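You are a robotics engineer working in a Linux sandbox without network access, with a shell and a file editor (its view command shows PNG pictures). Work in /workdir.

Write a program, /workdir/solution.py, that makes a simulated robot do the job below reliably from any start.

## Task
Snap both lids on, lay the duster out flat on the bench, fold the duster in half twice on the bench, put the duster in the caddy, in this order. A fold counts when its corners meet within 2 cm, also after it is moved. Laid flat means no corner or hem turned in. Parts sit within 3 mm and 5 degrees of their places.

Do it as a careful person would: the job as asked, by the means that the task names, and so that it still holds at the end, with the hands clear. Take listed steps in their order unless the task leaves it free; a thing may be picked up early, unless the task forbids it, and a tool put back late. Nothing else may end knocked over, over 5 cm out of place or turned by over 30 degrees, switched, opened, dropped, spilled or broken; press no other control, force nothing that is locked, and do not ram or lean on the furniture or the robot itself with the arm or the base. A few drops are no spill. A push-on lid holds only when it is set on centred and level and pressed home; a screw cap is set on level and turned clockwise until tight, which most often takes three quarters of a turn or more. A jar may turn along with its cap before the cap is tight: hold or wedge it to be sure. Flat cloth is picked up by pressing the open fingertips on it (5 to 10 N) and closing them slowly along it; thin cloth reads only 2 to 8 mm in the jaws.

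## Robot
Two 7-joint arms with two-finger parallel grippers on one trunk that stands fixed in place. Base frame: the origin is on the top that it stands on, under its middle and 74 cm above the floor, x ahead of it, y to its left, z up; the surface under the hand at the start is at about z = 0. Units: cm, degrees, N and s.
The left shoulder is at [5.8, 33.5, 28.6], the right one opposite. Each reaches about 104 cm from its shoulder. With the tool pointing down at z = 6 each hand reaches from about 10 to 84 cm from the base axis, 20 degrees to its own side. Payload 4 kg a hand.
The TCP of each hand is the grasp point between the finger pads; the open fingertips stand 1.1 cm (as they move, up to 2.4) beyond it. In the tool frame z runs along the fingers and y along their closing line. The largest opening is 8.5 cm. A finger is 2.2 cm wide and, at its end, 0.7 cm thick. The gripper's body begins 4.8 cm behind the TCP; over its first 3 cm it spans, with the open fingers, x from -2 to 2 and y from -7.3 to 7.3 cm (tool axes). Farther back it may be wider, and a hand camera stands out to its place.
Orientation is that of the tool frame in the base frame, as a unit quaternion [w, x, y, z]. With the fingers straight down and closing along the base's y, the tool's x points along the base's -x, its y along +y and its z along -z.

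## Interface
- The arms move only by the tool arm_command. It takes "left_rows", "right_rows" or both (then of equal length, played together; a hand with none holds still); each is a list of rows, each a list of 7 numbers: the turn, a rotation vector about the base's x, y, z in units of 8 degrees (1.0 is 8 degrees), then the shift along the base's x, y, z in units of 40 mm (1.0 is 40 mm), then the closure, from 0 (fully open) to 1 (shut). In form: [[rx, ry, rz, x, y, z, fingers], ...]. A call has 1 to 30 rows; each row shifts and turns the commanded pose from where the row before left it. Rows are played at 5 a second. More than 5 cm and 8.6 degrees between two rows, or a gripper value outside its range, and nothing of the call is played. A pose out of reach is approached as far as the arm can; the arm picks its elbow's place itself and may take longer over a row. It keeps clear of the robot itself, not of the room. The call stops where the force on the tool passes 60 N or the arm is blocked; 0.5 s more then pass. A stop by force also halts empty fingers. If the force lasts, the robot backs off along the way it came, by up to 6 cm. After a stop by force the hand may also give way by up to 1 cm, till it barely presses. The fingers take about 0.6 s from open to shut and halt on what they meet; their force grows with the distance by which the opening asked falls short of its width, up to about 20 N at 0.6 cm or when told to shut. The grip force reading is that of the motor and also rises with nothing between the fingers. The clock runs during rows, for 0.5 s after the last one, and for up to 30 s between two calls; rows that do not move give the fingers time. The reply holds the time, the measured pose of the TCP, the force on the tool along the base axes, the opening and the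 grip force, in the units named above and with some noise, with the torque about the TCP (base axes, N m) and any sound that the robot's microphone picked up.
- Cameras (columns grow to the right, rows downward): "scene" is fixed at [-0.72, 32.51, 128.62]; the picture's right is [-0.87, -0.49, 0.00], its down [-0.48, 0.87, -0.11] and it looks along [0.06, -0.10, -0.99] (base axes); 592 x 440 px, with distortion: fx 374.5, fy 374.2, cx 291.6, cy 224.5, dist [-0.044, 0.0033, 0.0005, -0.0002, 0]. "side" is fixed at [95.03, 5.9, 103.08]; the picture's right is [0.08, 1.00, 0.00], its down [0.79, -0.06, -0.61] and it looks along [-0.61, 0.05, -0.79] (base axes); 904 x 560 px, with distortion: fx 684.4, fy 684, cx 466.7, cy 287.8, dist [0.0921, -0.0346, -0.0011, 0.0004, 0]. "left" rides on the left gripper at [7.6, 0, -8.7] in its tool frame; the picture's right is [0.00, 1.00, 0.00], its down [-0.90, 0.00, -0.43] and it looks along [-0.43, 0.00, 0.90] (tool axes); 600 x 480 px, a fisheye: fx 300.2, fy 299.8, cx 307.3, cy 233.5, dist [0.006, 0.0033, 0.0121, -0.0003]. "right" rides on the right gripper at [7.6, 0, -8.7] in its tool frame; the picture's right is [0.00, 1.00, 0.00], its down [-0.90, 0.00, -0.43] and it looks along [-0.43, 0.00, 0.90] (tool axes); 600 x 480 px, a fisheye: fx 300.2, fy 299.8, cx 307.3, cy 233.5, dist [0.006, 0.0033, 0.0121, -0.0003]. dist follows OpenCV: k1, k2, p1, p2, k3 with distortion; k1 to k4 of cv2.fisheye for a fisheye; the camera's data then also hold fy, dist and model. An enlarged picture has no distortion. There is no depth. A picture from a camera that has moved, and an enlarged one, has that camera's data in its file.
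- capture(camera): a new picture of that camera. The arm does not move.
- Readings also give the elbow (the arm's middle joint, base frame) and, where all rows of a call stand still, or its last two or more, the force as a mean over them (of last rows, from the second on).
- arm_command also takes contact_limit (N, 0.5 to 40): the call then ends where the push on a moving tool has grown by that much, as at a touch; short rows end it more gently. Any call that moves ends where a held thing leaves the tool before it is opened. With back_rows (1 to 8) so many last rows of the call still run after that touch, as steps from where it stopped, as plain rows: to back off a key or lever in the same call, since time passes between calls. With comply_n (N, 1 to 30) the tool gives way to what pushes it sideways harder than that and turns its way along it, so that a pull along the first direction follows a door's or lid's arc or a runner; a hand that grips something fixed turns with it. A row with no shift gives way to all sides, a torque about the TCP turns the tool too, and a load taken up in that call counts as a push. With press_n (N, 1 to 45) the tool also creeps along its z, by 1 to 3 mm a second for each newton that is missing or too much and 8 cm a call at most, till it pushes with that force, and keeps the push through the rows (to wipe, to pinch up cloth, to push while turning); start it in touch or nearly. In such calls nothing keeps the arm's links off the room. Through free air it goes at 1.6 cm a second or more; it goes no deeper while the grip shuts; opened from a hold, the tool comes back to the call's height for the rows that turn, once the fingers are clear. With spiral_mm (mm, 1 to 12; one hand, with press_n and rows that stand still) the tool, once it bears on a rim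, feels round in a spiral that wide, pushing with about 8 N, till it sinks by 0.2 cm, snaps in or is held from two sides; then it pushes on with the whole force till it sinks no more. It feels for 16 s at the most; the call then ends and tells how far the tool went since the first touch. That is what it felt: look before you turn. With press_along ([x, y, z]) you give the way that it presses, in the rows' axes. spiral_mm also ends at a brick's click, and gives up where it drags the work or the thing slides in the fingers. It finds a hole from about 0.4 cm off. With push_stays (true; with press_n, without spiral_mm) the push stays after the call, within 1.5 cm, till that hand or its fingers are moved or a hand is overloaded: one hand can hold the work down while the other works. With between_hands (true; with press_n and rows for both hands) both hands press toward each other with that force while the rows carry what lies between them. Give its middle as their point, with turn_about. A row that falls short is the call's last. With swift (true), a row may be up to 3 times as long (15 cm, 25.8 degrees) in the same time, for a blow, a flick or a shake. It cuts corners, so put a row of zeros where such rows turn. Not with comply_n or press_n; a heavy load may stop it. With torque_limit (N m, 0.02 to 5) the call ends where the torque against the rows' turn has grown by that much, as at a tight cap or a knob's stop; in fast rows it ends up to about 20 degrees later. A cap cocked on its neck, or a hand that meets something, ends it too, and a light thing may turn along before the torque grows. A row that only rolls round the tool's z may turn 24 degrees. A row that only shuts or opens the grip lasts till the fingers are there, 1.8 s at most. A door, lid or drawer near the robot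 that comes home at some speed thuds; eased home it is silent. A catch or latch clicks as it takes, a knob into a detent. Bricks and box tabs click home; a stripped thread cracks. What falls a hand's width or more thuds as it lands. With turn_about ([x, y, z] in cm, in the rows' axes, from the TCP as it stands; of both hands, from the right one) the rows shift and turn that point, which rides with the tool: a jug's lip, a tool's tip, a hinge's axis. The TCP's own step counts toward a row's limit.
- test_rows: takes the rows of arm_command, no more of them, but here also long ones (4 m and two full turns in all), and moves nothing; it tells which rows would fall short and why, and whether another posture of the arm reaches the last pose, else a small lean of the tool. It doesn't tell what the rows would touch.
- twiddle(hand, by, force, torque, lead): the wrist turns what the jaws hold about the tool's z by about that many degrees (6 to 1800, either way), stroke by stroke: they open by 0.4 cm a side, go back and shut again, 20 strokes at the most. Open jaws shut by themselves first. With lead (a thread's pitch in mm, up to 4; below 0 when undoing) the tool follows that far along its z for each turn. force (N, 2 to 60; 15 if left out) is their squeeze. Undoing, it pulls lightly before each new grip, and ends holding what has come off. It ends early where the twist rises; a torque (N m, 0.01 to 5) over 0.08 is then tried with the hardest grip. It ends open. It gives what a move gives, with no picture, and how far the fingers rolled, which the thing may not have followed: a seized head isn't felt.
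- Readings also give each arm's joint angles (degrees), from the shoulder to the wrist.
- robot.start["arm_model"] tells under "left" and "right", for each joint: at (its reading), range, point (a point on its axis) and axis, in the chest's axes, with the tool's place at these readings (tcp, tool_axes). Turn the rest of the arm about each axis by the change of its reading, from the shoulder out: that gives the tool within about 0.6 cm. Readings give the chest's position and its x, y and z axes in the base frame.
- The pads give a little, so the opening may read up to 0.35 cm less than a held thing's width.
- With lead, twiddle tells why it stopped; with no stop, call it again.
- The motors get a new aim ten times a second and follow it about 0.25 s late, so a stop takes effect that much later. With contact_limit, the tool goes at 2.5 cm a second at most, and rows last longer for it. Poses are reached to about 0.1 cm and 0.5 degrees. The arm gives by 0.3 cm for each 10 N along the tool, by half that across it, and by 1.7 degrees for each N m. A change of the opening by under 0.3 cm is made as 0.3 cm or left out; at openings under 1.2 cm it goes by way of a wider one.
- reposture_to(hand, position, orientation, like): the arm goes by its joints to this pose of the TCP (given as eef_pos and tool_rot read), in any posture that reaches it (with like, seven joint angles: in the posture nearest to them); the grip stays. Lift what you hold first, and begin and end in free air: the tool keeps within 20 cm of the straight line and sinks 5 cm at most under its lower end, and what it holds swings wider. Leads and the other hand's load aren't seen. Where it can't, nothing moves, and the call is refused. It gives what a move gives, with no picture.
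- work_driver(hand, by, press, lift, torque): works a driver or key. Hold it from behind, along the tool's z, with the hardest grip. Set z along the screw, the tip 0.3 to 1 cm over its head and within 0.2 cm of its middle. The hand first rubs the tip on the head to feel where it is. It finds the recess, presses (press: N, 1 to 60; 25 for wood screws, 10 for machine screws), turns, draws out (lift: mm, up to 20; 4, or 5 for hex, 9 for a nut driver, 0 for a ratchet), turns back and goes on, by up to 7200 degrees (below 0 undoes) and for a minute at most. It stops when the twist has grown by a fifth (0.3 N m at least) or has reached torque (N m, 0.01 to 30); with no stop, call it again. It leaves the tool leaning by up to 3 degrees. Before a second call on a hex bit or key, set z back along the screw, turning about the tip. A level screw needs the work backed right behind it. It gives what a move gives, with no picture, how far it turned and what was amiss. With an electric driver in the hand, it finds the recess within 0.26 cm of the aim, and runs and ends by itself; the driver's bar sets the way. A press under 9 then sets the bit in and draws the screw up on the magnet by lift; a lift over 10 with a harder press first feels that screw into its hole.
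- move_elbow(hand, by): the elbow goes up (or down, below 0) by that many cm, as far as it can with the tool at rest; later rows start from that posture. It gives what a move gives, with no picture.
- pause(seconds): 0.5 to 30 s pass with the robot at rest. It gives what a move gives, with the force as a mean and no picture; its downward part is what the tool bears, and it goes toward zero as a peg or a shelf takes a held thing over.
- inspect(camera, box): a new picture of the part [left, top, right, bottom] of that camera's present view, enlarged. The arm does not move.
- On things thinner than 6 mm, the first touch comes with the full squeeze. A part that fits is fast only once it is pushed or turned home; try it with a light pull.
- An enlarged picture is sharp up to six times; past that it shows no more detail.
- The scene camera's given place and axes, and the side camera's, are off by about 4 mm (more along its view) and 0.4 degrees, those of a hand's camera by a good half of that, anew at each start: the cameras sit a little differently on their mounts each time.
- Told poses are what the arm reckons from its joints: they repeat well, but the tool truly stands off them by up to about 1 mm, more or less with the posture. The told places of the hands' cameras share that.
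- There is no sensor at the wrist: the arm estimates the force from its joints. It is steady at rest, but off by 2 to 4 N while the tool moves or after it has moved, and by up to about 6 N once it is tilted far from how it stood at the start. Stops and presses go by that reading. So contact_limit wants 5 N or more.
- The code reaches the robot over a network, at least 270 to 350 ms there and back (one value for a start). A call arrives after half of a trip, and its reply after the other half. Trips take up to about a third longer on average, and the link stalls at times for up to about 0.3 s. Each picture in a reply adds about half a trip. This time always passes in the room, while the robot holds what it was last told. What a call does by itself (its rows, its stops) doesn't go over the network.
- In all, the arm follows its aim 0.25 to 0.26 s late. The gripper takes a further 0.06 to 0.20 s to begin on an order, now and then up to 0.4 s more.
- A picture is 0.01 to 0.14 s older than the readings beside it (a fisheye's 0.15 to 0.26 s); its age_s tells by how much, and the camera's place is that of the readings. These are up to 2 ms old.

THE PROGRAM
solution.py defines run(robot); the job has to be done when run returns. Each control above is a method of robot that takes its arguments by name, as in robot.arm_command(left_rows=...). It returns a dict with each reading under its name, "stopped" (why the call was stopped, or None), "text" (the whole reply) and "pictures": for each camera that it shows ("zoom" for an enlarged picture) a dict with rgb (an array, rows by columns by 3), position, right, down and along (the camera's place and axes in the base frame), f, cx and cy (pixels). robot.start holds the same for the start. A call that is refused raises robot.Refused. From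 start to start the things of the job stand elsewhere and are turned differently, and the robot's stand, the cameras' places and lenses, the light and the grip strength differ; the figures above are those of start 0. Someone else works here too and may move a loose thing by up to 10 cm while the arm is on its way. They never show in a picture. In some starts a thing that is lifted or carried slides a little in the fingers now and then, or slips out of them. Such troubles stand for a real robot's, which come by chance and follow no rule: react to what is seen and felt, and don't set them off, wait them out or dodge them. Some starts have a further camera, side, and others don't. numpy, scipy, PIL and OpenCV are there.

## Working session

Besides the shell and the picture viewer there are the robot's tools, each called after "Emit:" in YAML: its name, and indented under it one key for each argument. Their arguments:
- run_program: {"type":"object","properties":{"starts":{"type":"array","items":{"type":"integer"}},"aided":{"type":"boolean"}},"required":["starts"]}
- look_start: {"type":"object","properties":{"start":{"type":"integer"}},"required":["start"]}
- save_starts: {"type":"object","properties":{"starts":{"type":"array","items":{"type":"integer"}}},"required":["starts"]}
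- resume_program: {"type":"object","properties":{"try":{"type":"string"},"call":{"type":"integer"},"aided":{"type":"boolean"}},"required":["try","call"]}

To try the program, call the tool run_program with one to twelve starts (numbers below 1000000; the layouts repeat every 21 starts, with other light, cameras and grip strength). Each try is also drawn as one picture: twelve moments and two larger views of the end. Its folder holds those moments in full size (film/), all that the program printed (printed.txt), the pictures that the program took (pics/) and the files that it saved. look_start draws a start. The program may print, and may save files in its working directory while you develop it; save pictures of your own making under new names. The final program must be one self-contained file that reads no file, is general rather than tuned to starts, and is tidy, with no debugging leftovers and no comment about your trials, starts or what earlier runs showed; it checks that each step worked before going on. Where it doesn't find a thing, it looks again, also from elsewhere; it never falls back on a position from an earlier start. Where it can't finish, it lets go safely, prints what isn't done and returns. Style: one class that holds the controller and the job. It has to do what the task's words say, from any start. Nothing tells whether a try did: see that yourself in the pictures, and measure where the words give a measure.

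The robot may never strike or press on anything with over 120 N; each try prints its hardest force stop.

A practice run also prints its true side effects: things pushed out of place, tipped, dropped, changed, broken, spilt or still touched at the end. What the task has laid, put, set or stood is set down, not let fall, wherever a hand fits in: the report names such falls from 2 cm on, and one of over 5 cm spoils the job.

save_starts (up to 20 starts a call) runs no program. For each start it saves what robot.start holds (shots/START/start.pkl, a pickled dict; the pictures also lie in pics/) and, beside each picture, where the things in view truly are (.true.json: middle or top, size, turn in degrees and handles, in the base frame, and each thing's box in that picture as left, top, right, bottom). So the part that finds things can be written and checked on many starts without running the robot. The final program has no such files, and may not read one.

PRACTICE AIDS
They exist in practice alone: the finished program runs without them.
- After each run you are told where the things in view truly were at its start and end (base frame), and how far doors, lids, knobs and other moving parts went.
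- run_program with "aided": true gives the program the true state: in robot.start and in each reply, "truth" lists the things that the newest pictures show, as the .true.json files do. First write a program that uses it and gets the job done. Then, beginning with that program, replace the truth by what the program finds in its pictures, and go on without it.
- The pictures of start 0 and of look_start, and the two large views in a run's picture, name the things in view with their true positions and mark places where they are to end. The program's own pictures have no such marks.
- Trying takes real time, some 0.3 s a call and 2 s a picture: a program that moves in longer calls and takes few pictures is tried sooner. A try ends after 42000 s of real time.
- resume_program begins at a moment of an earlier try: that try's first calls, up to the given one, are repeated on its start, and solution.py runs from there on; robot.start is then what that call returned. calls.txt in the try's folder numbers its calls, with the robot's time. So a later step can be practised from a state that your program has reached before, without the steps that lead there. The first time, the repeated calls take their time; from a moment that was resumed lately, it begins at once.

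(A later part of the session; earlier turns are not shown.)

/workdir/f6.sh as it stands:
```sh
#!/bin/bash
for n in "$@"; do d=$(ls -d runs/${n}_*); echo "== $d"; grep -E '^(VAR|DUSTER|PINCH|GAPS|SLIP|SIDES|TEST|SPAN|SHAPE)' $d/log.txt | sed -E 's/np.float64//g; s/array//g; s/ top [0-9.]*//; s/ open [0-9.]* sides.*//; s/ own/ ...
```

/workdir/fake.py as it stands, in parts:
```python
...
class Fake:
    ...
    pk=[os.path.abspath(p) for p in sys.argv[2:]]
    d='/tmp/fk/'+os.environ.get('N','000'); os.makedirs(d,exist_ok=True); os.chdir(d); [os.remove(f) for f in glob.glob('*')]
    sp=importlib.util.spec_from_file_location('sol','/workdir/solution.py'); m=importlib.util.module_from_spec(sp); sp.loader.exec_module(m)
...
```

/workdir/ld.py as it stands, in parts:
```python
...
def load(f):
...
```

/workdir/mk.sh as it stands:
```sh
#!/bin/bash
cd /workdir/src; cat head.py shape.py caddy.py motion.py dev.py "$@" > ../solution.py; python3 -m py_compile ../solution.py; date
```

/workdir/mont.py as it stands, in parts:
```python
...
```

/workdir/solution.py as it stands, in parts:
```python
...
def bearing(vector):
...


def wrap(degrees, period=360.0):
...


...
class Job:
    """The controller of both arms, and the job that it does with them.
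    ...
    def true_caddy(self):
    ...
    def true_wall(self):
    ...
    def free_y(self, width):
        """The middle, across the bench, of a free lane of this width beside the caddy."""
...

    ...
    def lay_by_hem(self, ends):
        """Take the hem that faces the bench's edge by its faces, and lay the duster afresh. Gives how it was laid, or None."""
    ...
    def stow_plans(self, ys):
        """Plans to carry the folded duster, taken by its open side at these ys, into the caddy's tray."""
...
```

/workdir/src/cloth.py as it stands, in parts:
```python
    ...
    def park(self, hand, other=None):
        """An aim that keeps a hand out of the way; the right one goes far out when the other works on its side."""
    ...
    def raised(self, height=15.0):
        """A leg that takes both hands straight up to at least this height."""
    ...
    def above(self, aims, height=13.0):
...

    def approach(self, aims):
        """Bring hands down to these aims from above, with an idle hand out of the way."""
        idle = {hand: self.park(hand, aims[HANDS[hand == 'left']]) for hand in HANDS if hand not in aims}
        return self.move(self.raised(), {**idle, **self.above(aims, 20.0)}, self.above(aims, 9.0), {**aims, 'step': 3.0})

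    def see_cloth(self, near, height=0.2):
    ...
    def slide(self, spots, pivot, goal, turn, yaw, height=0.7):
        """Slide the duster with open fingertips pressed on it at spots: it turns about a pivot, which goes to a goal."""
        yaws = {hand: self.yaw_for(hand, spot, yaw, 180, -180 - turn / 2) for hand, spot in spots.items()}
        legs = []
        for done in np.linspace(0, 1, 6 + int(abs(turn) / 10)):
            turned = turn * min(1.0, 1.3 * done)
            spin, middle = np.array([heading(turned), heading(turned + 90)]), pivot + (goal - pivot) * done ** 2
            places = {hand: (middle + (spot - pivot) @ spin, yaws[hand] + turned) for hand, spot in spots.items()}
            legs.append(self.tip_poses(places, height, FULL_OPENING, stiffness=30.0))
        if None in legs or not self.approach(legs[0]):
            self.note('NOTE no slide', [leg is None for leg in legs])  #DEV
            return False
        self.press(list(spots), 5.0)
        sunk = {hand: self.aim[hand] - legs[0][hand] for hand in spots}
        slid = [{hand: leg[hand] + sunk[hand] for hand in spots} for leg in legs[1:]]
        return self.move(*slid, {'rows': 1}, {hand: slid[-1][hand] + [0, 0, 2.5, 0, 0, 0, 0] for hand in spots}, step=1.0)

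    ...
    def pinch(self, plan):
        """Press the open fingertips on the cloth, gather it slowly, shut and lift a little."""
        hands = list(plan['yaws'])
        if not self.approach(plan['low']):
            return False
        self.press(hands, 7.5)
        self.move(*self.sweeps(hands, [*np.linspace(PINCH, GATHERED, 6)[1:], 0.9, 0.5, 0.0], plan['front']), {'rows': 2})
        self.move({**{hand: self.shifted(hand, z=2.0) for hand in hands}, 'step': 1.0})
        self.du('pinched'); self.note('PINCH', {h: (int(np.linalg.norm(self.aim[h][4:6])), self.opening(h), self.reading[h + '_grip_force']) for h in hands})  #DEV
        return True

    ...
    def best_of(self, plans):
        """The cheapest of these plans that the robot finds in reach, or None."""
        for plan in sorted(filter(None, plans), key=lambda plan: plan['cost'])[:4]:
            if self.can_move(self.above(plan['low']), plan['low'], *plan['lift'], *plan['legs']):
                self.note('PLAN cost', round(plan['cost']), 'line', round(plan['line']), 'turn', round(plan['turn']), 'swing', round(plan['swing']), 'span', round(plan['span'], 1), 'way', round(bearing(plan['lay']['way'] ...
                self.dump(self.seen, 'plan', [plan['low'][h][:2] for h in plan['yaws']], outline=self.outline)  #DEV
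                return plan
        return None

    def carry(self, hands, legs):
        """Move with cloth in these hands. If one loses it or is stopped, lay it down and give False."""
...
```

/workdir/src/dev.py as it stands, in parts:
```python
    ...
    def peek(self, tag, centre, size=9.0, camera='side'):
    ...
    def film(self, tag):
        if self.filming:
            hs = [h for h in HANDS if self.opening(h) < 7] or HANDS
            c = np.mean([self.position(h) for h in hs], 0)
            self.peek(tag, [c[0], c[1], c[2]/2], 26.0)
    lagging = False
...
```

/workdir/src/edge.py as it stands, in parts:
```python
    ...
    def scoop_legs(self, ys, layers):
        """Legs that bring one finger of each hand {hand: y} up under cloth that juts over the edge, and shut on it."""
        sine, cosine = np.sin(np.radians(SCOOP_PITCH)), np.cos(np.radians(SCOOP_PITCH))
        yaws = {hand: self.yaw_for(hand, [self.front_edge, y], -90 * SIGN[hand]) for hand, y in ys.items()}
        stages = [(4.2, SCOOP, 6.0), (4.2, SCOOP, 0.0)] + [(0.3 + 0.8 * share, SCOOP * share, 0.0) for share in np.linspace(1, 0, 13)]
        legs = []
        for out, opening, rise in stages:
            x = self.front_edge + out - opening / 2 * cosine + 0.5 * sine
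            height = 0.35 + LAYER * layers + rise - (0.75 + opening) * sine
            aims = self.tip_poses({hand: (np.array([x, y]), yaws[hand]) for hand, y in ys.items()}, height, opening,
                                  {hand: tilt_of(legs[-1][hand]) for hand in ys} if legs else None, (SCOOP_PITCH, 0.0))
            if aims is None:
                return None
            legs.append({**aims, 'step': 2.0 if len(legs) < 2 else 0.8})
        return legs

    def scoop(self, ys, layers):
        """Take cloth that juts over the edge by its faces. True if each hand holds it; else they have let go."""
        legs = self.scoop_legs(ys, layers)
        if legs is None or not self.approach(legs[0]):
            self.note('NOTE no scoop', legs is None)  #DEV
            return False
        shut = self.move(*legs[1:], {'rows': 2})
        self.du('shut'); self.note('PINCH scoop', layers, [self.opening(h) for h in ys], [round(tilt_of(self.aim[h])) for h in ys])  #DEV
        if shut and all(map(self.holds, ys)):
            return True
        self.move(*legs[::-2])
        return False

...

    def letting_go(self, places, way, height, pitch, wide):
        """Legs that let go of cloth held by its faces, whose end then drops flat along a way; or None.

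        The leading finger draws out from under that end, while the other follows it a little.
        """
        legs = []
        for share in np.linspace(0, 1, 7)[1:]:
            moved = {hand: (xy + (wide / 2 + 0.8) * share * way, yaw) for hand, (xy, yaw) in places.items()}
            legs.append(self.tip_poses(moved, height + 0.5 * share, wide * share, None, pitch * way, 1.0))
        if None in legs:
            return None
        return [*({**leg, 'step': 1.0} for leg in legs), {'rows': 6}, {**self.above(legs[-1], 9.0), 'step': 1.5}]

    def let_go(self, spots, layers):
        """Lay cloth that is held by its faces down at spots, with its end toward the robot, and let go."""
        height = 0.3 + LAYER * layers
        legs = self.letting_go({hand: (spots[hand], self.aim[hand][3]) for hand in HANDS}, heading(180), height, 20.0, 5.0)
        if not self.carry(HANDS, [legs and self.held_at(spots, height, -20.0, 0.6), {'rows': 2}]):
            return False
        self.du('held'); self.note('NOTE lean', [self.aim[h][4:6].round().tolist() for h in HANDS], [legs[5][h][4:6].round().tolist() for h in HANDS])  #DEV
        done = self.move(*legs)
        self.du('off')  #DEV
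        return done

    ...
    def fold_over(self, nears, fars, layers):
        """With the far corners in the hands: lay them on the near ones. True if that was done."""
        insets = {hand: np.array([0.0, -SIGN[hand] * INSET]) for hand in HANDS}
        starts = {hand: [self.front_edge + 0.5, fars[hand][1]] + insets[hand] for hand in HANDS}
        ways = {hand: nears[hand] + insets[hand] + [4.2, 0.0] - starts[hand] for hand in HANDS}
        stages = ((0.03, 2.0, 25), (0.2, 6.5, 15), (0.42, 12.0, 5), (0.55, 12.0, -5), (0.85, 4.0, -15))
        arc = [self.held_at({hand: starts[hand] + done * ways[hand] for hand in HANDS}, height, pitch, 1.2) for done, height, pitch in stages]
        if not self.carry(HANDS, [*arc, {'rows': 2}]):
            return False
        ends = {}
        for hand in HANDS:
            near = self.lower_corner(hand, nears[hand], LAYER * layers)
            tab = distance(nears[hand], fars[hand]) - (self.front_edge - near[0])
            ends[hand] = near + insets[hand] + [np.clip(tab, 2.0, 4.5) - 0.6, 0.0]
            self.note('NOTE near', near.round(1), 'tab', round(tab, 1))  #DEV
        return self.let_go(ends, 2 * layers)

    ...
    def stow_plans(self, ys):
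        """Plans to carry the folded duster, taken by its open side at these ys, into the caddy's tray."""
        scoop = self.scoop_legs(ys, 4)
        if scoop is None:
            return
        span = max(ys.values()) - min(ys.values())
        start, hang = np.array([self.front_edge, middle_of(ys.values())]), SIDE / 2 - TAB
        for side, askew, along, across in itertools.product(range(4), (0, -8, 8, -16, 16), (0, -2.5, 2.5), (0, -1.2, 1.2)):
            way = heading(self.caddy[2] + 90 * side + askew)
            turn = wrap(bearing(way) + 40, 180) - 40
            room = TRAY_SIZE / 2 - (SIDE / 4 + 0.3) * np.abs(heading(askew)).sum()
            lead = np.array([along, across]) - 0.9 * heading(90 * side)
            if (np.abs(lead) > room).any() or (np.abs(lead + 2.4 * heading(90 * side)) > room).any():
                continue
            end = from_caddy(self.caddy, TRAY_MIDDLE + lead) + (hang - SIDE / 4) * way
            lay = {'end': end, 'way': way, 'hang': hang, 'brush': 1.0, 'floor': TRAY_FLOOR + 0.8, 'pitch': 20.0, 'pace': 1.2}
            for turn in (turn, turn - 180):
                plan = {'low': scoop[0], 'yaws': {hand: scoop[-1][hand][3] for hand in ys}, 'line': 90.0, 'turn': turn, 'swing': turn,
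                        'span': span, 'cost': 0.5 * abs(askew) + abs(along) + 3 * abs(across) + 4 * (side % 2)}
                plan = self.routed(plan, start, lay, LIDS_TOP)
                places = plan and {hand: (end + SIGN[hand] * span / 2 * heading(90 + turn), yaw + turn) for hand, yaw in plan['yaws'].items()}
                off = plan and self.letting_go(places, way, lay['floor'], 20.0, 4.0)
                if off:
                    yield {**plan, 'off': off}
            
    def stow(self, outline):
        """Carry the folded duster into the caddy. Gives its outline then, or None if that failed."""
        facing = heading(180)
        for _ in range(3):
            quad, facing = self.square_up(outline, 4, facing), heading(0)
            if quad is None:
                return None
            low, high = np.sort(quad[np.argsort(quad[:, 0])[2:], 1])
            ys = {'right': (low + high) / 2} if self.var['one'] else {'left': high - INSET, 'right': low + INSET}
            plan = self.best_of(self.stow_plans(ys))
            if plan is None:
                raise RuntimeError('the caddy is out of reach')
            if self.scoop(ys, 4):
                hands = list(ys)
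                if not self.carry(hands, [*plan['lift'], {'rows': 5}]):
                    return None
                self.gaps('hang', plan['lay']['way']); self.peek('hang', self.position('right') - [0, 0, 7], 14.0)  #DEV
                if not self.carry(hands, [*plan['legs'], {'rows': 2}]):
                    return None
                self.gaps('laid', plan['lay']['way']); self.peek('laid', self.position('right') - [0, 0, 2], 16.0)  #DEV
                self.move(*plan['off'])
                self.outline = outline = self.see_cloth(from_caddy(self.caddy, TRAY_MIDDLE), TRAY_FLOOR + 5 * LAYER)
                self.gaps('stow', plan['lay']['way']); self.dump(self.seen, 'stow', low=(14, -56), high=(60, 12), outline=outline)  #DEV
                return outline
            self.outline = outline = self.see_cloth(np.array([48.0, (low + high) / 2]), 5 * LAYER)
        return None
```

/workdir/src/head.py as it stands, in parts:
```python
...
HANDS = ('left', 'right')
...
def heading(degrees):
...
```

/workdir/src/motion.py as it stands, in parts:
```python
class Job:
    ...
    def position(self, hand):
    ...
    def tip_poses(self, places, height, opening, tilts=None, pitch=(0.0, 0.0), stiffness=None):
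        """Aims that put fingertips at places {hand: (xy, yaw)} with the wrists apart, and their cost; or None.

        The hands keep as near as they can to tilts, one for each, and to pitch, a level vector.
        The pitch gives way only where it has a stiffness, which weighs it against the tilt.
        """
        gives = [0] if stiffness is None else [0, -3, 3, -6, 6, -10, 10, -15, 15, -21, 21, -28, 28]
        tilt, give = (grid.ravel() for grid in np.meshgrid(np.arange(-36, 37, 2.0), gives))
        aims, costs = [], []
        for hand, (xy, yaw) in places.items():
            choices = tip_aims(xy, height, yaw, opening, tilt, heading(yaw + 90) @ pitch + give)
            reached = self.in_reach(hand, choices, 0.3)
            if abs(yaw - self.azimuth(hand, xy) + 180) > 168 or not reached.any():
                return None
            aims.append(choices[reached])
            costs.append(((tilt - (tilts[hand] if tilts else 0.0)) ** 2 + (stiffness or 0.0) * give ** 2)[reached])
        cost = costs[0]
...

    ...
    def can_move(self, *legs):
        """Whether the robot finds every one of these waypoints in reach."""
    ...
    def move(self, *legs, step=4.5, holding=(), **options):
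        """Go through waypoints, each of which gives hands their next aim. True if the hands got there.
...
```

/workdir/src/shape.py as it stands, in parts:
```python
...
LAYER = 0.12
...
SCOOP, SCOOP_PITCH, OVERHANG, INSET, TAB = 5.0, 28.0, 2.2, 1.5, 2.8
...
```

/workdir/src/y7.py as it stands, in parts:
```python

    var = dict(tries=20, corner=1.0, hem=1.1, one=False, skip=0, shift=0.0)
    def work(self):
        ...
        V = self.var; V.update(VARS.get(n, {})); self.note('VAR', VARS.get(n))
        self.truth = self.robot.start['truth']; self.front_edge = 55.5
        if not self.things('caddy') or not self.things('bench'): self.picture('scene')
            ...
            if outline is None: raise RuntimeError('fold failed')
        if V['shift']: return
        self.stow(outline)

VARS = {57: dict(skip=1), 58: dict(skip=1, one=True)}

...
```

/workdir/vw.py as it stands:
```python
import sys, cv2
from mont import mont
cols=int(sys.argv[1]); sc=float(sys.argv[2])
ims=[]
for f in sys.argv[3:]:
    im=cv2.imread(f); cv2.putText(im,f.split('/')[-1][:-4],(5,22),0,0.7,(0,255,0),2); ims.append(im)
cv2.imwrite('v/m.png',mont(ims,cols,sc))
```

```bash
cd /workdir && cat > off2.py <<'E'
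import sys, time, numpy as np, fake, os
os.makedirs('/tmp/fk/x',exist_ok=True); os.chdir('/tmp/fk/x'); sys.path.insert(0,'/workdir')
import solution as m
for s in range(21):
    r=fake.Fake(s,[]); j=m.Job(r); j.truth=r.start['truth']; j.front_edge=55.5; j.caddy=j.true_caddy(); j.wall=j.true_wall()
    y=j.free_y(15.6); out=f'{s} {j.caddy.round()} y{y:.0f}'
    for ys in ({'left':y+6.3,'right':y-6.3},{'right':y}):
        t=time.time(); P=sorted(j.stow_plans(ys),key=lambda p:p['cost'])
        out+=f" | n{len(P)} {time.time()-t:.1f}s"+(f" c{P[0]['cost']:.0f} turn{P[0]['turn']:.0f} way{m.bearing(P[0]['lay']['way']):.0f} loc{m.wrap(m.bearing(P[0]['lay']['way'])-j.caddy[2]):.0f}" if P else '')
    print(out)
E
python3 off2.py
```

```text
0 [ 35. -26.  28.] y5 | n5 1.1s c34 turn-62 way118 loc90 | n49 0.8s c0 turn28 way28 loc0
1 [ 40. -26.  89.] y4 | n30 3.2s c16 turn-1 way-1 loc-90 | n30 0.5s c4 turn-1 way-1 loc-90
2 [ 28. -17. -86.] y8 | n8 1.4s c20 turn-4 way-4 loc82 | n30 0.5s c4 turn4 way4 loc90
3 [ 29. -32.  97.] y4 | n8 1.5s c20 turn-1 way-1 loc-98 | n30 0.5s c4 turn7 way7 loc-90
4 [ 31. -25. -72.] y4 | n0 0.5s | n29 0.5s c5 turn18 way18 loc90
5 [ 29. -17. -92.] y8 | n23 2.4s c16 turn-2 way-2 loc90 | n30 0.5s c4 turn-2 way-2 loc90
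6 [ 32. -20. -28.] y11 | n39 3.6s c12 turn-28 way-28 loc0 | n35 0.5s c0 turn-28 way-28 loc0
7 [ 32. -23.   7.] y5 | n20 2.0s c16 turn-1 way-1 loc-8 | n46 0.7s c0 turn7 way7 loc0
8 [ 33. -27.  48.] y4 | n30 2.4s c38 turn-50 way130 loc82 | n61 0.9s c0 turn48 way48 loc0
9 [ 36. -22.  16.] y7 | n8 1.1s c20 turn0 way0 loc-16 | n46 0.7s c0 turn16 way16 loc0
10 [ 33. -19.  55.] y11 | n27 2.5s c16 turn-35 way-35 loc-90 | n40 0.6s c4 turn47 way47 loc-8
11 [ 31. -24. 171.] y4 | n45 4.7s c12 turn-9 way-9 loc-180 | n46 0.7s c0 turn-9 way-9 loc-180
12 [ 34. -23. 159.] y7 | n45 4.8s c12 turn-21 way-21 loc180 | n44 0.7s c0 turn-21 way-21 loc180
13 [ 31. -30. 165.] y4 | n46 4.5s c12 turn-15 way-15 loc-180 | n46 0.7s c0 turn-15 way-15 loc-180
14 [  33.  -35. -152.] y4 | n10 1.3s c43 turn-62 way118 loc-90 | n51 0.8s c0 turn28 way28 loc-180
15 [ 32. -35.  78.] y4 | n30 2.2s c24 turn-4 way-4 loc-82 | n30 0.5s c4 turn-12 way-12 loc-90
16 [ 32. -13. 122.] y17 | n0 0.6s | n0 0.0s
17 [ 33. -20.   4.] y7 | n29 2.9s c12 turn4 way4 loc0 | n46 0.7s c0 turn4 way4 loc0
18 [ 29. -35.   1.] y4 | n9 1.2s c42 turn-7 way-7 loc-8 | n36 0.6s c1 turn1 way1 loc0
19 [ 39. -18.  82.] y8 | n30 2.8s c16 turn-8 way-8 loc-90 | n30 0.5s c4 turn-8 way172 loc90
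20 [ 34. -20.  22.] y10 | n2 0.9s c20 turn6 way6 loc-16 | n46 0.7s c0 turn22 way22 loc0
```

Emit:
resume_program:
  try: "014_start13"
  call: 75
  aided: true

```text
start 13: the program ran to its end; ended at 421 s after 66 calls; force stops 0; side effects: none; picture: runs/057_start13/film.png
truly, at the start (base frame, cm): pot lid middle [38.2, -43.3, 3.0], turned 165.0 degrees; pot lid middle [17.8, -37.7, 3.0], turned 165.0 degrees; duster middle [23.6, -5.3, 2.1], its own corners [[27.3, 0.0, 0.1], [33.7, -6.8, 0.1], [17.6, -1.9, 1.5], [13.8, -1.8, 0.1]], 19% lying open; bench top [16.5, 25.0, 0.0], turned -90.0 degrees; caddy top [31.8, -26.4, 0.6], turned -15.0 degrees; caddy middle [30.9, -29.9, 2.3], turned 165.0 degrees; yellow plug middle [35.8, 65.5, 2.1], turned 90.0 degrees
truly, at the end (base frame, cm): pot lid middle [38.2, -43.3, 3.0], turned 165.0 degrees; pot lid middle [17.8, -37.7, 3.0], turned 165.0 degrees; duster middle [30.8, -25.9, 1.2], its own corners [[38.0, -29.6, 1.3], [36.4, -35.9, 0.7], [35.9, -35.4, 1.1], [29.2, -19.6, 0.9]], 26% lying open; bench top [16.5, 25.0, 0.0], turned -90.0 degrees; caddy top [31.8, -26.4, 0.6], turned -15.0 degrees; caddy middle [30.9, -29.9, 2.3], turned 165.0 degrees
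```

```bash
cd /workdir && sed -i 's/(VAR|DUSTER/(NOTE|PLAN|VAR|DUSTER/' f6.sh && ./f6.sh 057; R=runs/057_start13; ls $R/*.png | xargs -n1 basename | tr '\n' ' '
```

```text
== runs/057_start13
VAR skip: 1
VAR caddy [30.9 -29.9 165. ] lane 7.8 one False
slid [[57.3 -7.7 0.1] [26.0 -7.0 0.5] [26.9 24.3 0.1] [57.7 23.6 -0.3]]
SIDES slid [[26.1 -7.2] [57.5 -7.7] [57.5 23.5] [26.8 24.1]]
shut [[57.3 -7.2 3.2] [28.2 -6.8 0.4] [29.3 24.6 0.1] [57.8 22.0 4.3]]
PINCH scoop 1 [0.15 0.2] [0 -2]
NOTE near [29.3 24.5] tab 4.4
NOTE near [28.4 -7.2] tab 4.3
held [[31.5 -6.7 3.8] [28.4 -6.7 0.3] [28.9 24.6 0.1] [32.5 22.7 5.1]]
NOTE lean [[-10.0 -6.0] [-20.0 -0.0]] [[-10.0 -12.0] [-20.0 -0.0]]
off [[34.9 -6.9 0.9] [28.5 -6.7 0.4] [28.6 24.5 0.1] [34.8 24.2 1.4]]
fold1 along [-3.2 3.2 3.1 -3.1] across [15.7 15.5 -15.7 -15.4] z [0.9 0.4 0.1 1.4] max 6.4
SIDES [31.4 15.5 31.7 15.5]
slid [[26.2 5.4 0.9] [26.3 11.8 0.5] [57.5 12.0 0.1] [57.2 5.8 1.3]]
SIDES slid [[26.1 11.6] [26.1 -4.0] [57.6 -3.4] [57.4 12.2]]
shut [[27.0 4.8 0.8] [27.0 11.2 0.5] [56.7 11.9 2.5] [55.8 6.0 3.2]]
PINCH scoop 2 [0.15 0.24] [-2 -10]
NOTE near [27.4 11.2] tab 3.1
NOTE near [26.9 -4.7] tab 2.8
held [[26.4 5.0 1.0] [27.0 11.4 0.3] [29.3 10.9 3.1] [36.6 -3.5 0.3]]
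NOTE lean [[-17.0 4.0] [-20.0 -6.0]] [[-17.0 2.0] [-20.0 -8.0]]
off [[26.3 5.0 0.8] [27.0 11.4 0.3] [27.4 10.6 0.3] [36.7 -3.5 0.3]]
fold2 along [3. 2.3 2. -7.4] across [0.9 -5.5 -4.7 9.4] z [0.8 0.3 0.3 0.3] max 17.8
SIDES [15.6 15.7 15.2 15.4]
slid [[58.1 3.0 0.2] [58.2 -3.4 -0.6] [57.2 -3.2 0.1] [46.5 9.8 0.3]]
SIDES slid [[41.9 11.5] [43.0 -4.1] [58.3 -3.2] [57.4 12.2]]
slid [[57.8 2.6 0.7] [57.9 -3.8 -0.1] [56.7 -3.5 0.2] [46.4 9.8 0.3]]
SIDES slid [[42.0 11.6] [42.5 -3.9] [58.0 -3.6] [57.4 11.9]]
PLAN cost 13 line 90 turn -15 swing -15 span 12.4 way -15
shut [[57.6 2.7 2.6] [56.8 -3.4 1.9] [57.0 -3.4 3.3] [47.4 9.9 0.3]]
PINCH scoop 4 [0.48 0.99] [-4 -8]
hang along [-0.9 0.7 0.2 0. ] across [1.2 -5. -4.8 8.6] z [24.1 23.4 24.6 13.6] max 17.3
laid along [2.5 2.3 2.1 -6.9] across [1.4 -5. -4.9 8.5] z [3.9 3. 4.3 0.9] max 16.5
stow along [2.9 3. 2.4 -8.2] across [1.3 -5.2 -4.8 8.7] z [1.3 0.7 1.1 0.9] max 17.8
film.png p12_hang.png p13_laid.png v01_slid.png v02_corner.png v03_corner.png v04_fold1.png v05_slid.png v06_corner.png v07_corner.png v08_fold2.png v09_slid.png v10_slid.png v11_plan.png v14_stow.png 
```

```bash
cd /workdir && R=runs/057_start13; python3 - <<'E'
import pickle,cv2
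for i,f in enumerate(['057_start13/v02_corner','057_start13/v06_corner','055_start13/v02_corner']):
    d=pickle.load(open(f'runs/{f}.pkl','rb')); cv2.imwrite(f'v/raw{i}.png',d['pic']['rgb'][:,:,::-1])
E
python3 vw.py 4 0.62 v/raw0.png v/raw1.png v/raw2.png $R/v04_fold1.png $R/v08_fold2.png $R/p12_hang.png $R/p13_laid.png $R/v14_stow.png
```

```text
(no output)
```

View /workdir/v/m.png

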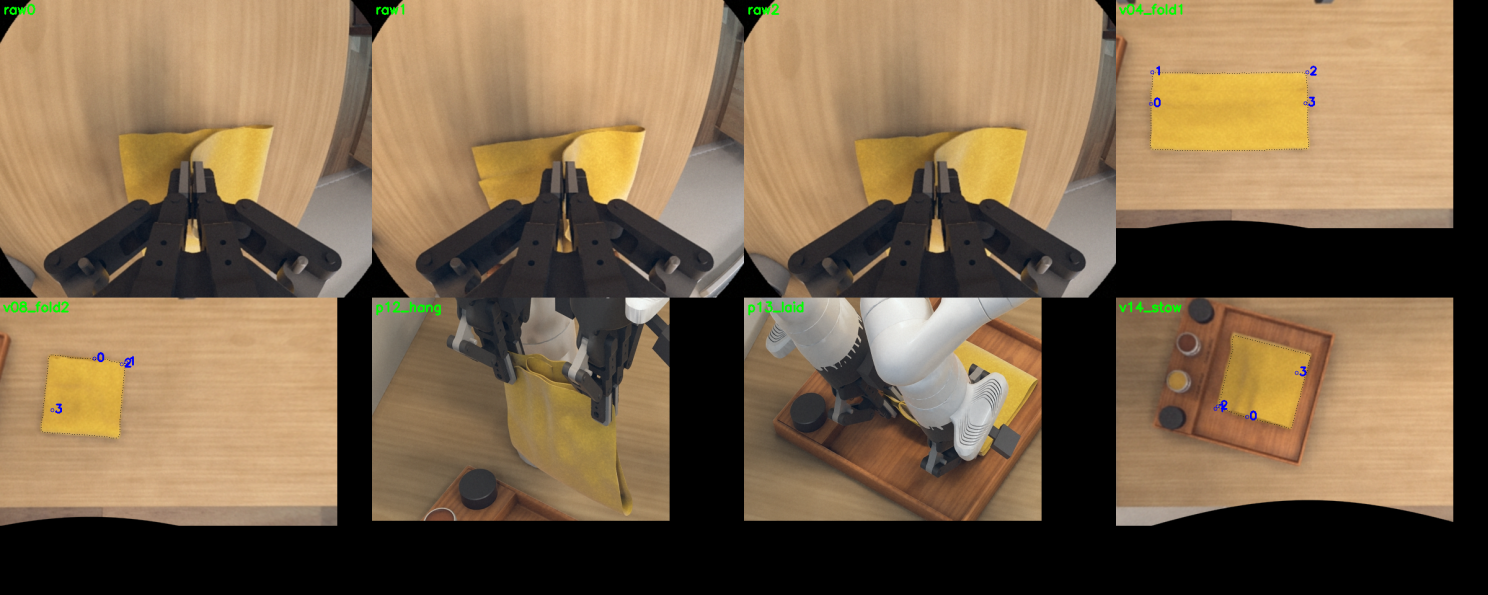

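```bash
cd /workdir && python3 - <<'E'
p='src/edge.py'; s=open(p).read()
a=s.index("    def letting_go"); b=s.index("    def let_go")
s=s[:a]+'''    def letting_go(self, places, way, height, pitch, stages):
        """Legs that let go of cloth held by its faces, whose end then lies down along a way; or None.

        A stage gives how far the trailing finger has ironed along that end, and the opening.
        """
        legs = []
        for ironed, opening in stages:
            moved = {hand: (xy + (ironed + opening / 2) * way, yaw) for hand, (xy, yaw) in places.items()}
            legs.append(self.tip_poses(moved, height + 0.3, opening, None, pitch * way, 1.0))
        if None in legs:
            return None
        return [*({**leg, 'step': 0.6, 'rows': 2} for leg in legs), {'rows': 12}, {**self.above(legs[-1], 9.0), 'step': 1.5}]

'''+s[b:]
s=s.replace("heading(180), height, 20.0, 5.0)","heading(180), height, 20.0,\n                               self.var['iron'])")
s=s.replace("lay['floor'], 20.0, 4.0)","lay['floor'], 20.0, ((0.0, 1.5), (0.5, 2.7), (0.8, 4.0)))")
s=s.replace("[legs[5][h][4:6].round().tolist() for h in HANDS])  #DEV","[legs[-3][h][4:6].round().tolist() for h in HANDS]); self.film('held')  #DEV")
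s=s.replace("height = 0.35 + LAYER * layers","height = self.var['sh'] + LAYER * layers")
s=s.replace("stages = ((0.03, 2.0, 25), (0.2, 6.5, 15), (0.42, 12.0, 5), (0.55, 12.0, -5), (0.85, 4.0, -15))","stages = self.var['arc']")
s=s.replace("        if not self.carry(HANDS, [*arc, {'rows': 2}]):\n            return False\n","        if self.filming: self.carry(HANDS, arc[:4]); self.film('top'); arc = arc[4:]  #DEV\n        if not self.carry(HANDS, [*arc, {'rows': 2}]):\n            return False\n")
s=s.replace("starts = {hand: [self.front_edge + 0.5, fars[hand][1]] + insets[hand] for hand in HANDS}","starts = {hand: np.array([self.front_edge + 0.5, fars[hand][1]]) + insets[hand] for hand in HANDS}")
s=s.replace("            \n    def stow(","\n    def stow(")
s=s.replace("; self.peek('hang', self.position('right') - [0, 0, 7], 14.0)","; self.film('hang')").replace("; self.peek('laid', self.position('right') - [0, 0, 2], 16.0)","")
open(p,'w').write(s)
p='src/dev.py'; s=open(p).read()
s=s.replace("self.peek(tag, [c[0], c[1], c[2]/2], 26.0)","self.peek(tag, [c[0], c[1], max(2, c[2] - 4)], 18.0)")
open(p,'w').write(s)
p='src/y7.py'; s=open(p).read()
s=s.replace("skip=0, shift=0.0)","skip=0, shift=0.0, sh=0.35, film=False, stow=True,\n               iron=((-0.3, 1.8), (2.2, 2.2), (2.4, 3.5), (2.4, 5.0)),\n               arc=((0.03, 2.0, 25), (0.2, 6.5, 15), (0.42, 12.0, 5), (0.55, 12.0, -5), (0.85, 4.0, -15)))")
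s=s.replace("        self.truth =","        self.filming = V['film']\n        self.truth =",1).replace("if V['shift']: return","if V['shift'] or not V['stow']: return")
s=s.replace("VARS = {57: dict(skip=1), 58: dict(skip=1, one=True)}","""ARC2 = ((0.03, 2.0, 20), (0.15, 6.5, 0), (0.3, 11.0, -30), (0.5, 12.0, -30), (0.85, 4.0, -20))
VARS = {58: dict(skip=1, one=True, film=True), 59: dict(skip=1, sh=0.7, arc=ARC2, film=True)}""")
open(p,'w').write(s)
E
./mk.sh cloth.py edge.py y7.py; R=runs/057_start13; N=059 python3 fake.py 13 runs/029_start4/v*flat.pkl $R/v0[1-8]*.pkl $R/v10*.pkl;  grep -v '^  \.' /tmp/fk/059/log.txt | grep -E '^(GAPS|PLAN)' | cut -c1-60
```

```text
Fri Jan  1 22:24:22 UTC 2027
GAPS fold1 along [-3.2  3.2  3.1 -3.1] across [ 15.7  15.5 -
GAPS fold2 along [ 3.   2.3  2.  -7.4] across [ 0.9 -5.5 -4.
PLAN cost 13 line 90 turn -15 swing -15 span 12.4 way -15
GAPS hang along [  2.7   4.4   3.2 -10.2] across [ 2.1 -4.1 
GAPS laid along [  2.7   4.4   3.2 -10.2] across [ 2.1 -4.1 
GAPS stow along [  2.7   4.4   3.2 -10.2] across [ 2.1 -4.1 
```

Emit:
resume_program:
  try: "014_start13"
  call: 75
  aided: true

```text
start 13: the program ran to its end; ended at 378 s after 59 calls; force stops 0; side effects: none; picture: runs/058_start13/film.png
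truly, at the start (base frame, cm): pot lid middle [38.2, -43.3, 3.0], turned 165.0 degrees; pot lid middle [17.8, -37.7, 3.0], turned 165.0 degrees; duster middle [23.6, -5.3, 2.1], its own corners [[27.3, 0.0, 0.1], [33.7, -6.8, 0.1], [17.6, -1.9, 1.5], [13.8, -1.8, 0.1]], 19% lying open; bench top [16.5, 25.0, 0.0], turned -90.0 degrees; caddy top [31.8, -26.4, 0.6], turned -15.0 degrees; caddy middle [30.9, -29.9, 2.3], turned 165.0 degrees; yellow plug middle [35.8, 65.5, 2.1], turned 90.0 degrees
truly, at the end (base frame, cm): pot lid middle [38.2, -43.3, 3.0], turned 165.0 degrees; pot lid middle [17.8, -37.7, 3.0], turned 165.0 degrees; duster middle [50.0, 3.6, 0.4], its own corners [[57.2, -3.5, 0.4], [57.3, -4.1, 0.3], [57.4, -3.4, 1.3], [58.0, -3.4, 1.3]], 27% lying open; bench top [16.5, 25.0, 0.0], turned -90.0 degrees; caddy top [31.8, -26.4, 0.6], turned -15.0 degrees; caddy middle [30.9, -29.9, 2.3], turned 165.0 degrees
the caddy is out of reach
```

Emit:
resume_program:
  try: "014_start13"
  call: 75
  aided: true

```text
start 13: the program ran to its end; ended at 417 s after 65 calls; force stops 0; side effects: none; picture: runs/059_start13/film.png
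truly, at the start (base frame, cm): pot lid middle [38.2, -43.3, 3.0], turned 165.0 degrees; pot lid middle [17.8, -37.7, 3.0], turned 165.0 degrees; duster middle [23.6, -5.3, 2.1], its own corners [[27.3, 0.0, 0.1], [33.7, -6.8, 0.1], [17.6, -1.9, 1.5], [13.8, -1.8, 0.1]], 19% lying open; bench top [16.5, 25.0, 0.0], turned -90.0 degrees; caddy top [31.8, -26.4, 0.6], turned -15.0 degrees; caddy middle [30.9, -29.9, 2.3], turned 165.0 degrees; yellow plug middle [35.8, 65.5, 2.1], turned 90.0 degrees
truly, at the end (base frame, cm): pot lid middle [38.2, -43.3, 3.0], turned 165.0 degrees; pot lid middle [17.8, -37.7, 3.0], turned 165.0 degrees; duster middle [31.1, -26.5, 1.1], its own corners [[36.8, -35.1, 1.0], [36.5, -35.9, 0.9], [36.3, -35.2, 1.3], [36.4, -35.1, 1.0]], 26% lying open; bench top [16.5, 25.0, 0.0], turned -90.0 degrees; caddy top [31.8, -26.4, 0.6], turned -15.0 degrees; caddy middle [30.9, -29.9, 2.3], turned 165.0 degrees
```

```bash
cd /workdir && ./f6.sh 058 059 | grep -v -E '^(SIDES slid|VAR)'; python3 vw.py 5 0.62 runs/058_start13/p*.png runs/059_start13/p*.png
```

```text
== runs/058_start13
slid [[57.2 -7.7 0.1] [26.0 -7.1 0.4] [26.9 24.2 0.1] [57.6 23.6 -0.2]]
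shut [[57.4 -7.1 3.4] [28.7 -7.5 0.4] [28.9 23.9 0.1] [57.7 22.6 4.1]]
PINCH scoop 1 [0.15 0.2] [0 -2]
NOTE near [29. 24.] tab 4.2
NOTE near [28.8 -7.9] tab 4.7
held [[32.0 -7.3 3.9] [28.7 -7.5 0.2] [28.7 23.9 0.2] [32.2 22.6 4.7]]
NOTE lean [[-10.0 -6.0] [-20.0 -0.0]] [[-5.0 -10.0] [-20.0 -0.0]]
off [[29.2 -7.3 0.8] [28.6 -7.5 0.3] [28.5 23.7 0.1] [28.4 23.5 0.2]]
fold1 along [-0.5 0.1 0.2 0.3] across [15.4 15.6 -15.6 -15.4] z [0.8 0.3 0.1 0.2] max 0.8
SIDES [31.3 15.6 31.7 15.5]
slid [[26.5 11.7 0.8] [26.3 12.2 0.3] [57.5 11.9 0.0] [57.4 11.9 0.2]]
shut [[29.0 13.6 0.8] [28.9 14.2 0.3] [57.2 11.6 2.6] [57.5 11.3 3.0]]
PINCH scoop 2 [1.03 0.24] [-2 -10]
NOTE near [28.7 13.9] tab 4.5
NOTE near [27.4 -2.1] tab 3.2
held [[29.1 14.0 0.9] [29.0 14.5 0.3] [32.4 13.4 3.7] [32.2 13.1 4.2]]
NOTE lean [[-17.0 4.0] [-23.0 -4.0]] [[-14.0 -0.0] [-20.0 -8.0]]
off [[29.0 13.9 0.5] [29.0 14.5 0.3] [28.8 13.9 1.4] [28.2 13.9 1.5]]
fold2 along [-0.2 -0.2 -0.1 0.6] across [0.1 -0.5 0.1 0.1] z [0.5 0.3 1.4 1.5] max 1.6
SIDES [15.8 15.9 15.9 15.8]
slid [[57.2 -3.5 0.4] [57.3 -4.1 0.3] [57.4 -3.4 1.3] [58.0 -3.4 1.3]]
TEST right hand would fall short: row 3 4 5 6 7 8 9 10 11 12 13 (row 3: the arm would meet the other arm; short by 0.8 cm and 5.0 degrees; another pos
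TEST right hand would fall short: row 3 4 5 6 7 8 9 10 11 12 13 (row 3: the arm would meet the other arm; short by 0.8 cm and 5.0 degrees; another pos
TEST right hand would fall short: row 3 4 5 6 7 8 9 10 11 12 13 (row 3: the arm would meet the other arm; short by 0.8 cm and 5.0 degrees; another pos
TEST right hand would fall short: row 3 4 5 6 7 8 9 10 11 12 13 (row 3: the arm would meet the other arm; short by 0.8 cm and 5.0 degrees; another pos
== runs/059_start13
slid [[57.3 -7.7 0.1] [26.0 -7.0 0.5] [26.9 24.3 0.1] [57.7 23.6 -0.3]]
shut [[56.7 -7.5 2.3] [26.5 -6.7 0.5] [27.9 24.7 0.1] [57.4 22.6 3.6]]
PINCH scoop 1 [0.15 0.2] [0 -2]
NOTE near [28. 24.7] tab 3.1
NOTE near [26.8 -7.1] tab 2.7
held [[28.6 -6.8 2.8] [25.6 -6.4 0.8] [27.1 24.8 0.1] [30.1 23.5 3.9]]
NOTE lean [[-5.0 -4.0] [-20.0 -0.0]] [[-5.0 -16.0] [-20.0 -0.0]]
off [[26.7 -6.8 0.8] [25.5 -6.4 0.6] [27.1 24.8 0.1] [27.5 24.3 0.6]]
fold1 along [0. 1.2 -0.4 -0.8] across [15.8 15.4 -15.8 -15.3] z [0.8 0.6 0.1 0.6] max 1.3
SIDES [15.5 31.7 15.4 31.6]
slid [[26.0 10.9 0.8] [26.5 12.1 0.6] [57.7 11.7 0.0] [57.3 11.2 0.6]]
shut [[26.7 10.9 0.7] [26.8 11.8 0.4] [56.4 11.6 2.4] [56.5 10.9 2.9]]
PINCH scoop 2 [0.24 1.08] [-4 -8]
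NOTE near [26.9 11.6] tab 3.1
NOTE near [26.6 -4.2] tab 2.5
held [[25.5 10.6 0.9] [25.8 11.6 0.3] [29.0 11.5 2.8] [28.8 10.8 3.0]]
NOTE lean [[-17.0 2.0] [-20.0 -8.0]] [[-14.0 0.0] [-20.0 -10.0]]
off [[25.3 10.8 0.5] [25.8 11.8 0.3] [26.1 10.9 0.8] [26.0 10.9 0.5]]
fold2 along [0.5 0. -0.3 -0.2] across [0.3 -0.7 0.2 0.2] z [0.5 0.3 0.8 0.5] max 1.1
SIDES [15.5 15.9 15.5 15.7]
slid [[58.2 -2.7 0.2] [57.8 -3.8 0.0] [57.2 -3.1 0.7] [57.4 -3.0 0.5]]
PLAN cost 13 line 90 turn -15 swing -15 span 12.3 way -15
shut [[57.3 -2.5 2.9] [57.3 -3.1 2.8] [56.7 -2.9 4.0] [57.2 -2.5 3.6]]
PINCH scoop 4 [0.4 1.28] [-2 -10]
hang along [0.3 0.3 -0.6 0.1] across [0.1 -0.4 -0. 0.3] z [24.1 24. 24.9 24.4] max 1.3
laid along [0.2 0.2 -0.5 0.1] across [0.1 -0.2 -0.1 0.3] z [3.7 3.6 4.7 4.2] max 1.3
stow along [0.2 0.1 -0.2 -0.2] across [0.3 -0.6 0.1 0.2] z [1. 0.9 1.3 1. ] max 0.9
```

View /workdir/v/m.png

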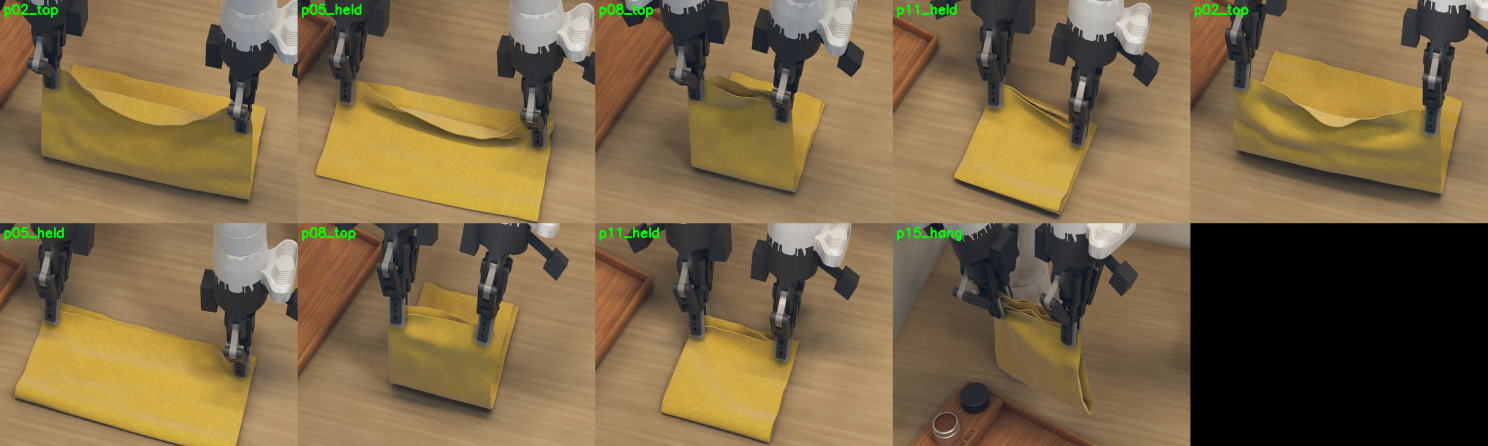

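```bash
cd /workdir && python3 - <<'E'
p='src/cloth.py'; s=open(p).read()
s=s.replace('''    def approach(self, aims):
        """Bring hands down to these aims from above, with an idle hand out of the way."""
        idle = {hand: self.park(hand, aims[HANDS[hand == 'left']]) for hand in HANDS if hand not in aims}
        return self.move(self.raised(), {**idle, **self.above(aims, 20.0)}, self.above(aims, 9.0), {**aims, 'step': 3.0})
''','''    def approach(self, aims):
        """Legs that bring hands down to these aims from above, with an idle hand out of the way."""
        idle = {hand: self.park(hand, aims[HANDS[hand == 'left']]) for hand in HANDS if hand not in aims}
        return [self.raised(), {**idle, **self.above(aims, 20.0)}, self.above(aims, 9.0), {**aims, 'step': 3.0}]
''')
s=s.replace("not self.approach(legs[0])","not self.move(*self.approach(legs[0]))").replace("not self.approach(plan['low'])","not self.move(*self.approach(plan['low']))")
s=s.replace("self.can_move(self.above(plan['low']), plan['low'], *plan['lift']","self.can_move(*self.approach(plan['low']), *plan['lift']")
open(p,'w').write(s)
p='src/edge.py'; s=open(p).read()
s=s.replace("not self.approach(legs[0])","not self.move(*self.approach(legs[0]))")
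s=s.replace("shut = self.move(*legs[1:], {'rows': 2})","shut = self.move(*legs[1:], {'rows': 4})")
s=s.replace('''            ys = {'right': (low + high) / 2} if self.var['one'] else {'left': high - INSET, 'right': low + INSET}
            plan = self.best_of(self.stow_plans(ys))
''','''            grips = [{'left': high - INSET, 'right': low + INSET}, {'right': (low + high) / 2}, {'left': (low + high) / 2}]
            if self.var['one']: grips = grips[1:]  #DEV
            plan = next(filter(None, (self.best_of(self.stow_plans(ys)) for ys in grips)), None)
''').replace("            if self.scoop(ys, 4):\n                hands = list(ys)","            if self.scoop(plan['ys'], 4):\n                hands = list(plan['ys'])").replace("yield {**plan, 'off': off}","yield {**plan, 'off': off, 'ys': ys}")
open(p,'w').write(s)
p='src/motion.py'; s=open(p).read()
s=s.replace("-21, 21, -28, 28]","-21, 21, -28, 28, -36, 36]")
open(p,'w').write(s)
p='src/y7.py'; s=open(p).read()
s=s.replace("sh=0.35","sh=0.7").replace("arc=((0.03, 2.0, 25), (0.2, 6.5, 15), (0.42, 12.0, 5), (0.55, 12.0, -5), (0.85, 4.0, -15)))","arc=((0.03, 2.0, 20), (0.15, 6.5, 0), (0.3, 11.0, -30), (0.5, 12.0, -30), (0.88, 4.5, -20)))")
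s=s.replace("VARS = {58:","VARS = {60: dict(one=None), 58:")
open(p,'w').write(s)
E
./mk.sh cloth.py edge.py y7.py; python3 off2.py | awk 'NR==5||NR==17||NR==1||NR==21'; for s in 3 9; do N=060 python3 fake.py $s runs/029_start$s/v*.pkl;  grep -v '^  \.' /tmp/fk/060/log.txt | grep -E '^(NOTE|SLIP)' | cut -c1-60 | sort | uniq -c | head; done
```

```text
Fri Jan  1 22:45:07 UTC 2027
0 [ 35. -26.  28.] y5 | n5 1.3s c34 turn-62 way118 loc90 | n49 0.8s c0 turn28 way28 loc0
4 [ 31. -25. -72.] y4 | n0 0.6s | n30 0.5s c5 turn18 way18 loc90
16 [ 32. -13. 122.] y17 | n0 0.7s | n0 0.0s
20 [ 34. -20.  22.] y10 | n2 1.1s c20 turn6 way6 loc-16 | n46 0.7s c0 turn22 way22 loc0Traceback (most recent call last):
  File "/workdir/fake.py", line 35, in <module>
    m.run(Fake(int(sys.argv[1]),pk))
    ~~~~~^^^^^^^^^^^^^^^^^^^^^^^^^^^
  File "/workdir/solution.py", line 1172, in run
    Job(robot).work()
    ~~~~~~~~~~~~~~~^^
  File "/workdir/solution.py", line 1157, in work
    if V['one'] is None: V['one'] = bool(int(os.path.basename(os.getcwd()).split('start')[1]) % 2)
                                             ~~~~~~~~~~~~~~~~~~~~~~~~~~~~~~~~~~~~~~~~~~~~^^^
IndexError: list index out of range
Traceback (most recent call last):
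  File "/workdir/fake.py", line 35, in <module>
    m.run(Fake(int(sys.argv[1]),pk))
    ~~~~~^^^^^^^^^^^^^^^^^^^^^^^^^^^
  File "/workdir/solution.py", line 1172, in run
    Job(robot).work()
    ~~~~~~~~~~~~~~~^^
  File "/workdir/solution.py", line 1157, in work
    if V['one'] is None: V['one'] = bool(int(os.path.basename(os.getcwd()).split('start')[1]) % 2)
                                             ~~~~~~~~~~~~~~~~~~~~~~~~~~~~~~~~~~~~~~~~~~~~^^^
IndexError: list index out of range
```

```bash
cd /workdir && sed -i "s#d='/tmp/fk/'+os.environ.get('N','000')#d='/tmp/fk/'+os.environ.get('N','000')+'_start'+sys.argv[1]#" fake.py; for s in 3 9; do N=060 python3 fake.py $s runs/029_start$s/v*.pkl;  grep -v '^  \.' /tmp/fk/060_start$s/log.txt | grep -E '^(NOTE|SLIP)' | cut -c1-60 | sort | uniq -c | head; done; python3 - <<'E'
import sys,os; sys.path.insert(0,'/workdir'); os.chdir('/tmp/fk/x')
import solution as m, fake, numpy as np
r=fake.Fake(3,[]); j=m.Job(r); j.truth=r.start['truth']; j.front_edge=55.5; j.caddy=j.true_caddy(); j.wall=j.true_wall()
for dy in (0,14,25):
    j.caddy[1]=-32+dy
    print(round(j.free_y(31.2)), j.lay_by_hem((np.array([52.,-8]),np.array([53.,23]))))
r=fake.Fake(16,[]); j=m.Job(r); j.truth=r.start['truth']; j.front_edge=55.5; j.caddy=j.true_caddy(); j.wall=j.true_wall()
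print(len(list(j.stow_plans({'left':17.}))))
E
grep -E '^(NOTE|SLIP)' /tmp/fk/x/log.txt | tail -5
```

```text
the duster is not spread out flat
      1 NOTE draw back
the duster is not spread out flat
      3 NOTE draw back
8 {'way': array([-1.0000000e+00,  1.2246468e-16]), 'hands': 2}
16 {'way': array([-1.0000000e+00,  1.2246468e-16]), 'hands': 2}
27 {'way': array([-1.0000000e+00,  1.2246468e-16]), 'hands': 2}
122
NOTE lean [[-5.0, -12.0], [-20.0, -0.0]] [[-10.0, -22.0], [-23.0, -2.0]]
NOTE lean [[8.0, -2.0], [-20.0, -0.0]] [[16.0, -6.0], [-20.0, -0.0]]
NOTE lean [[1.0, 12.0], [-20.0, -0.0]] [[-5.0, 26.0], [-20.0, -0.0]]
```

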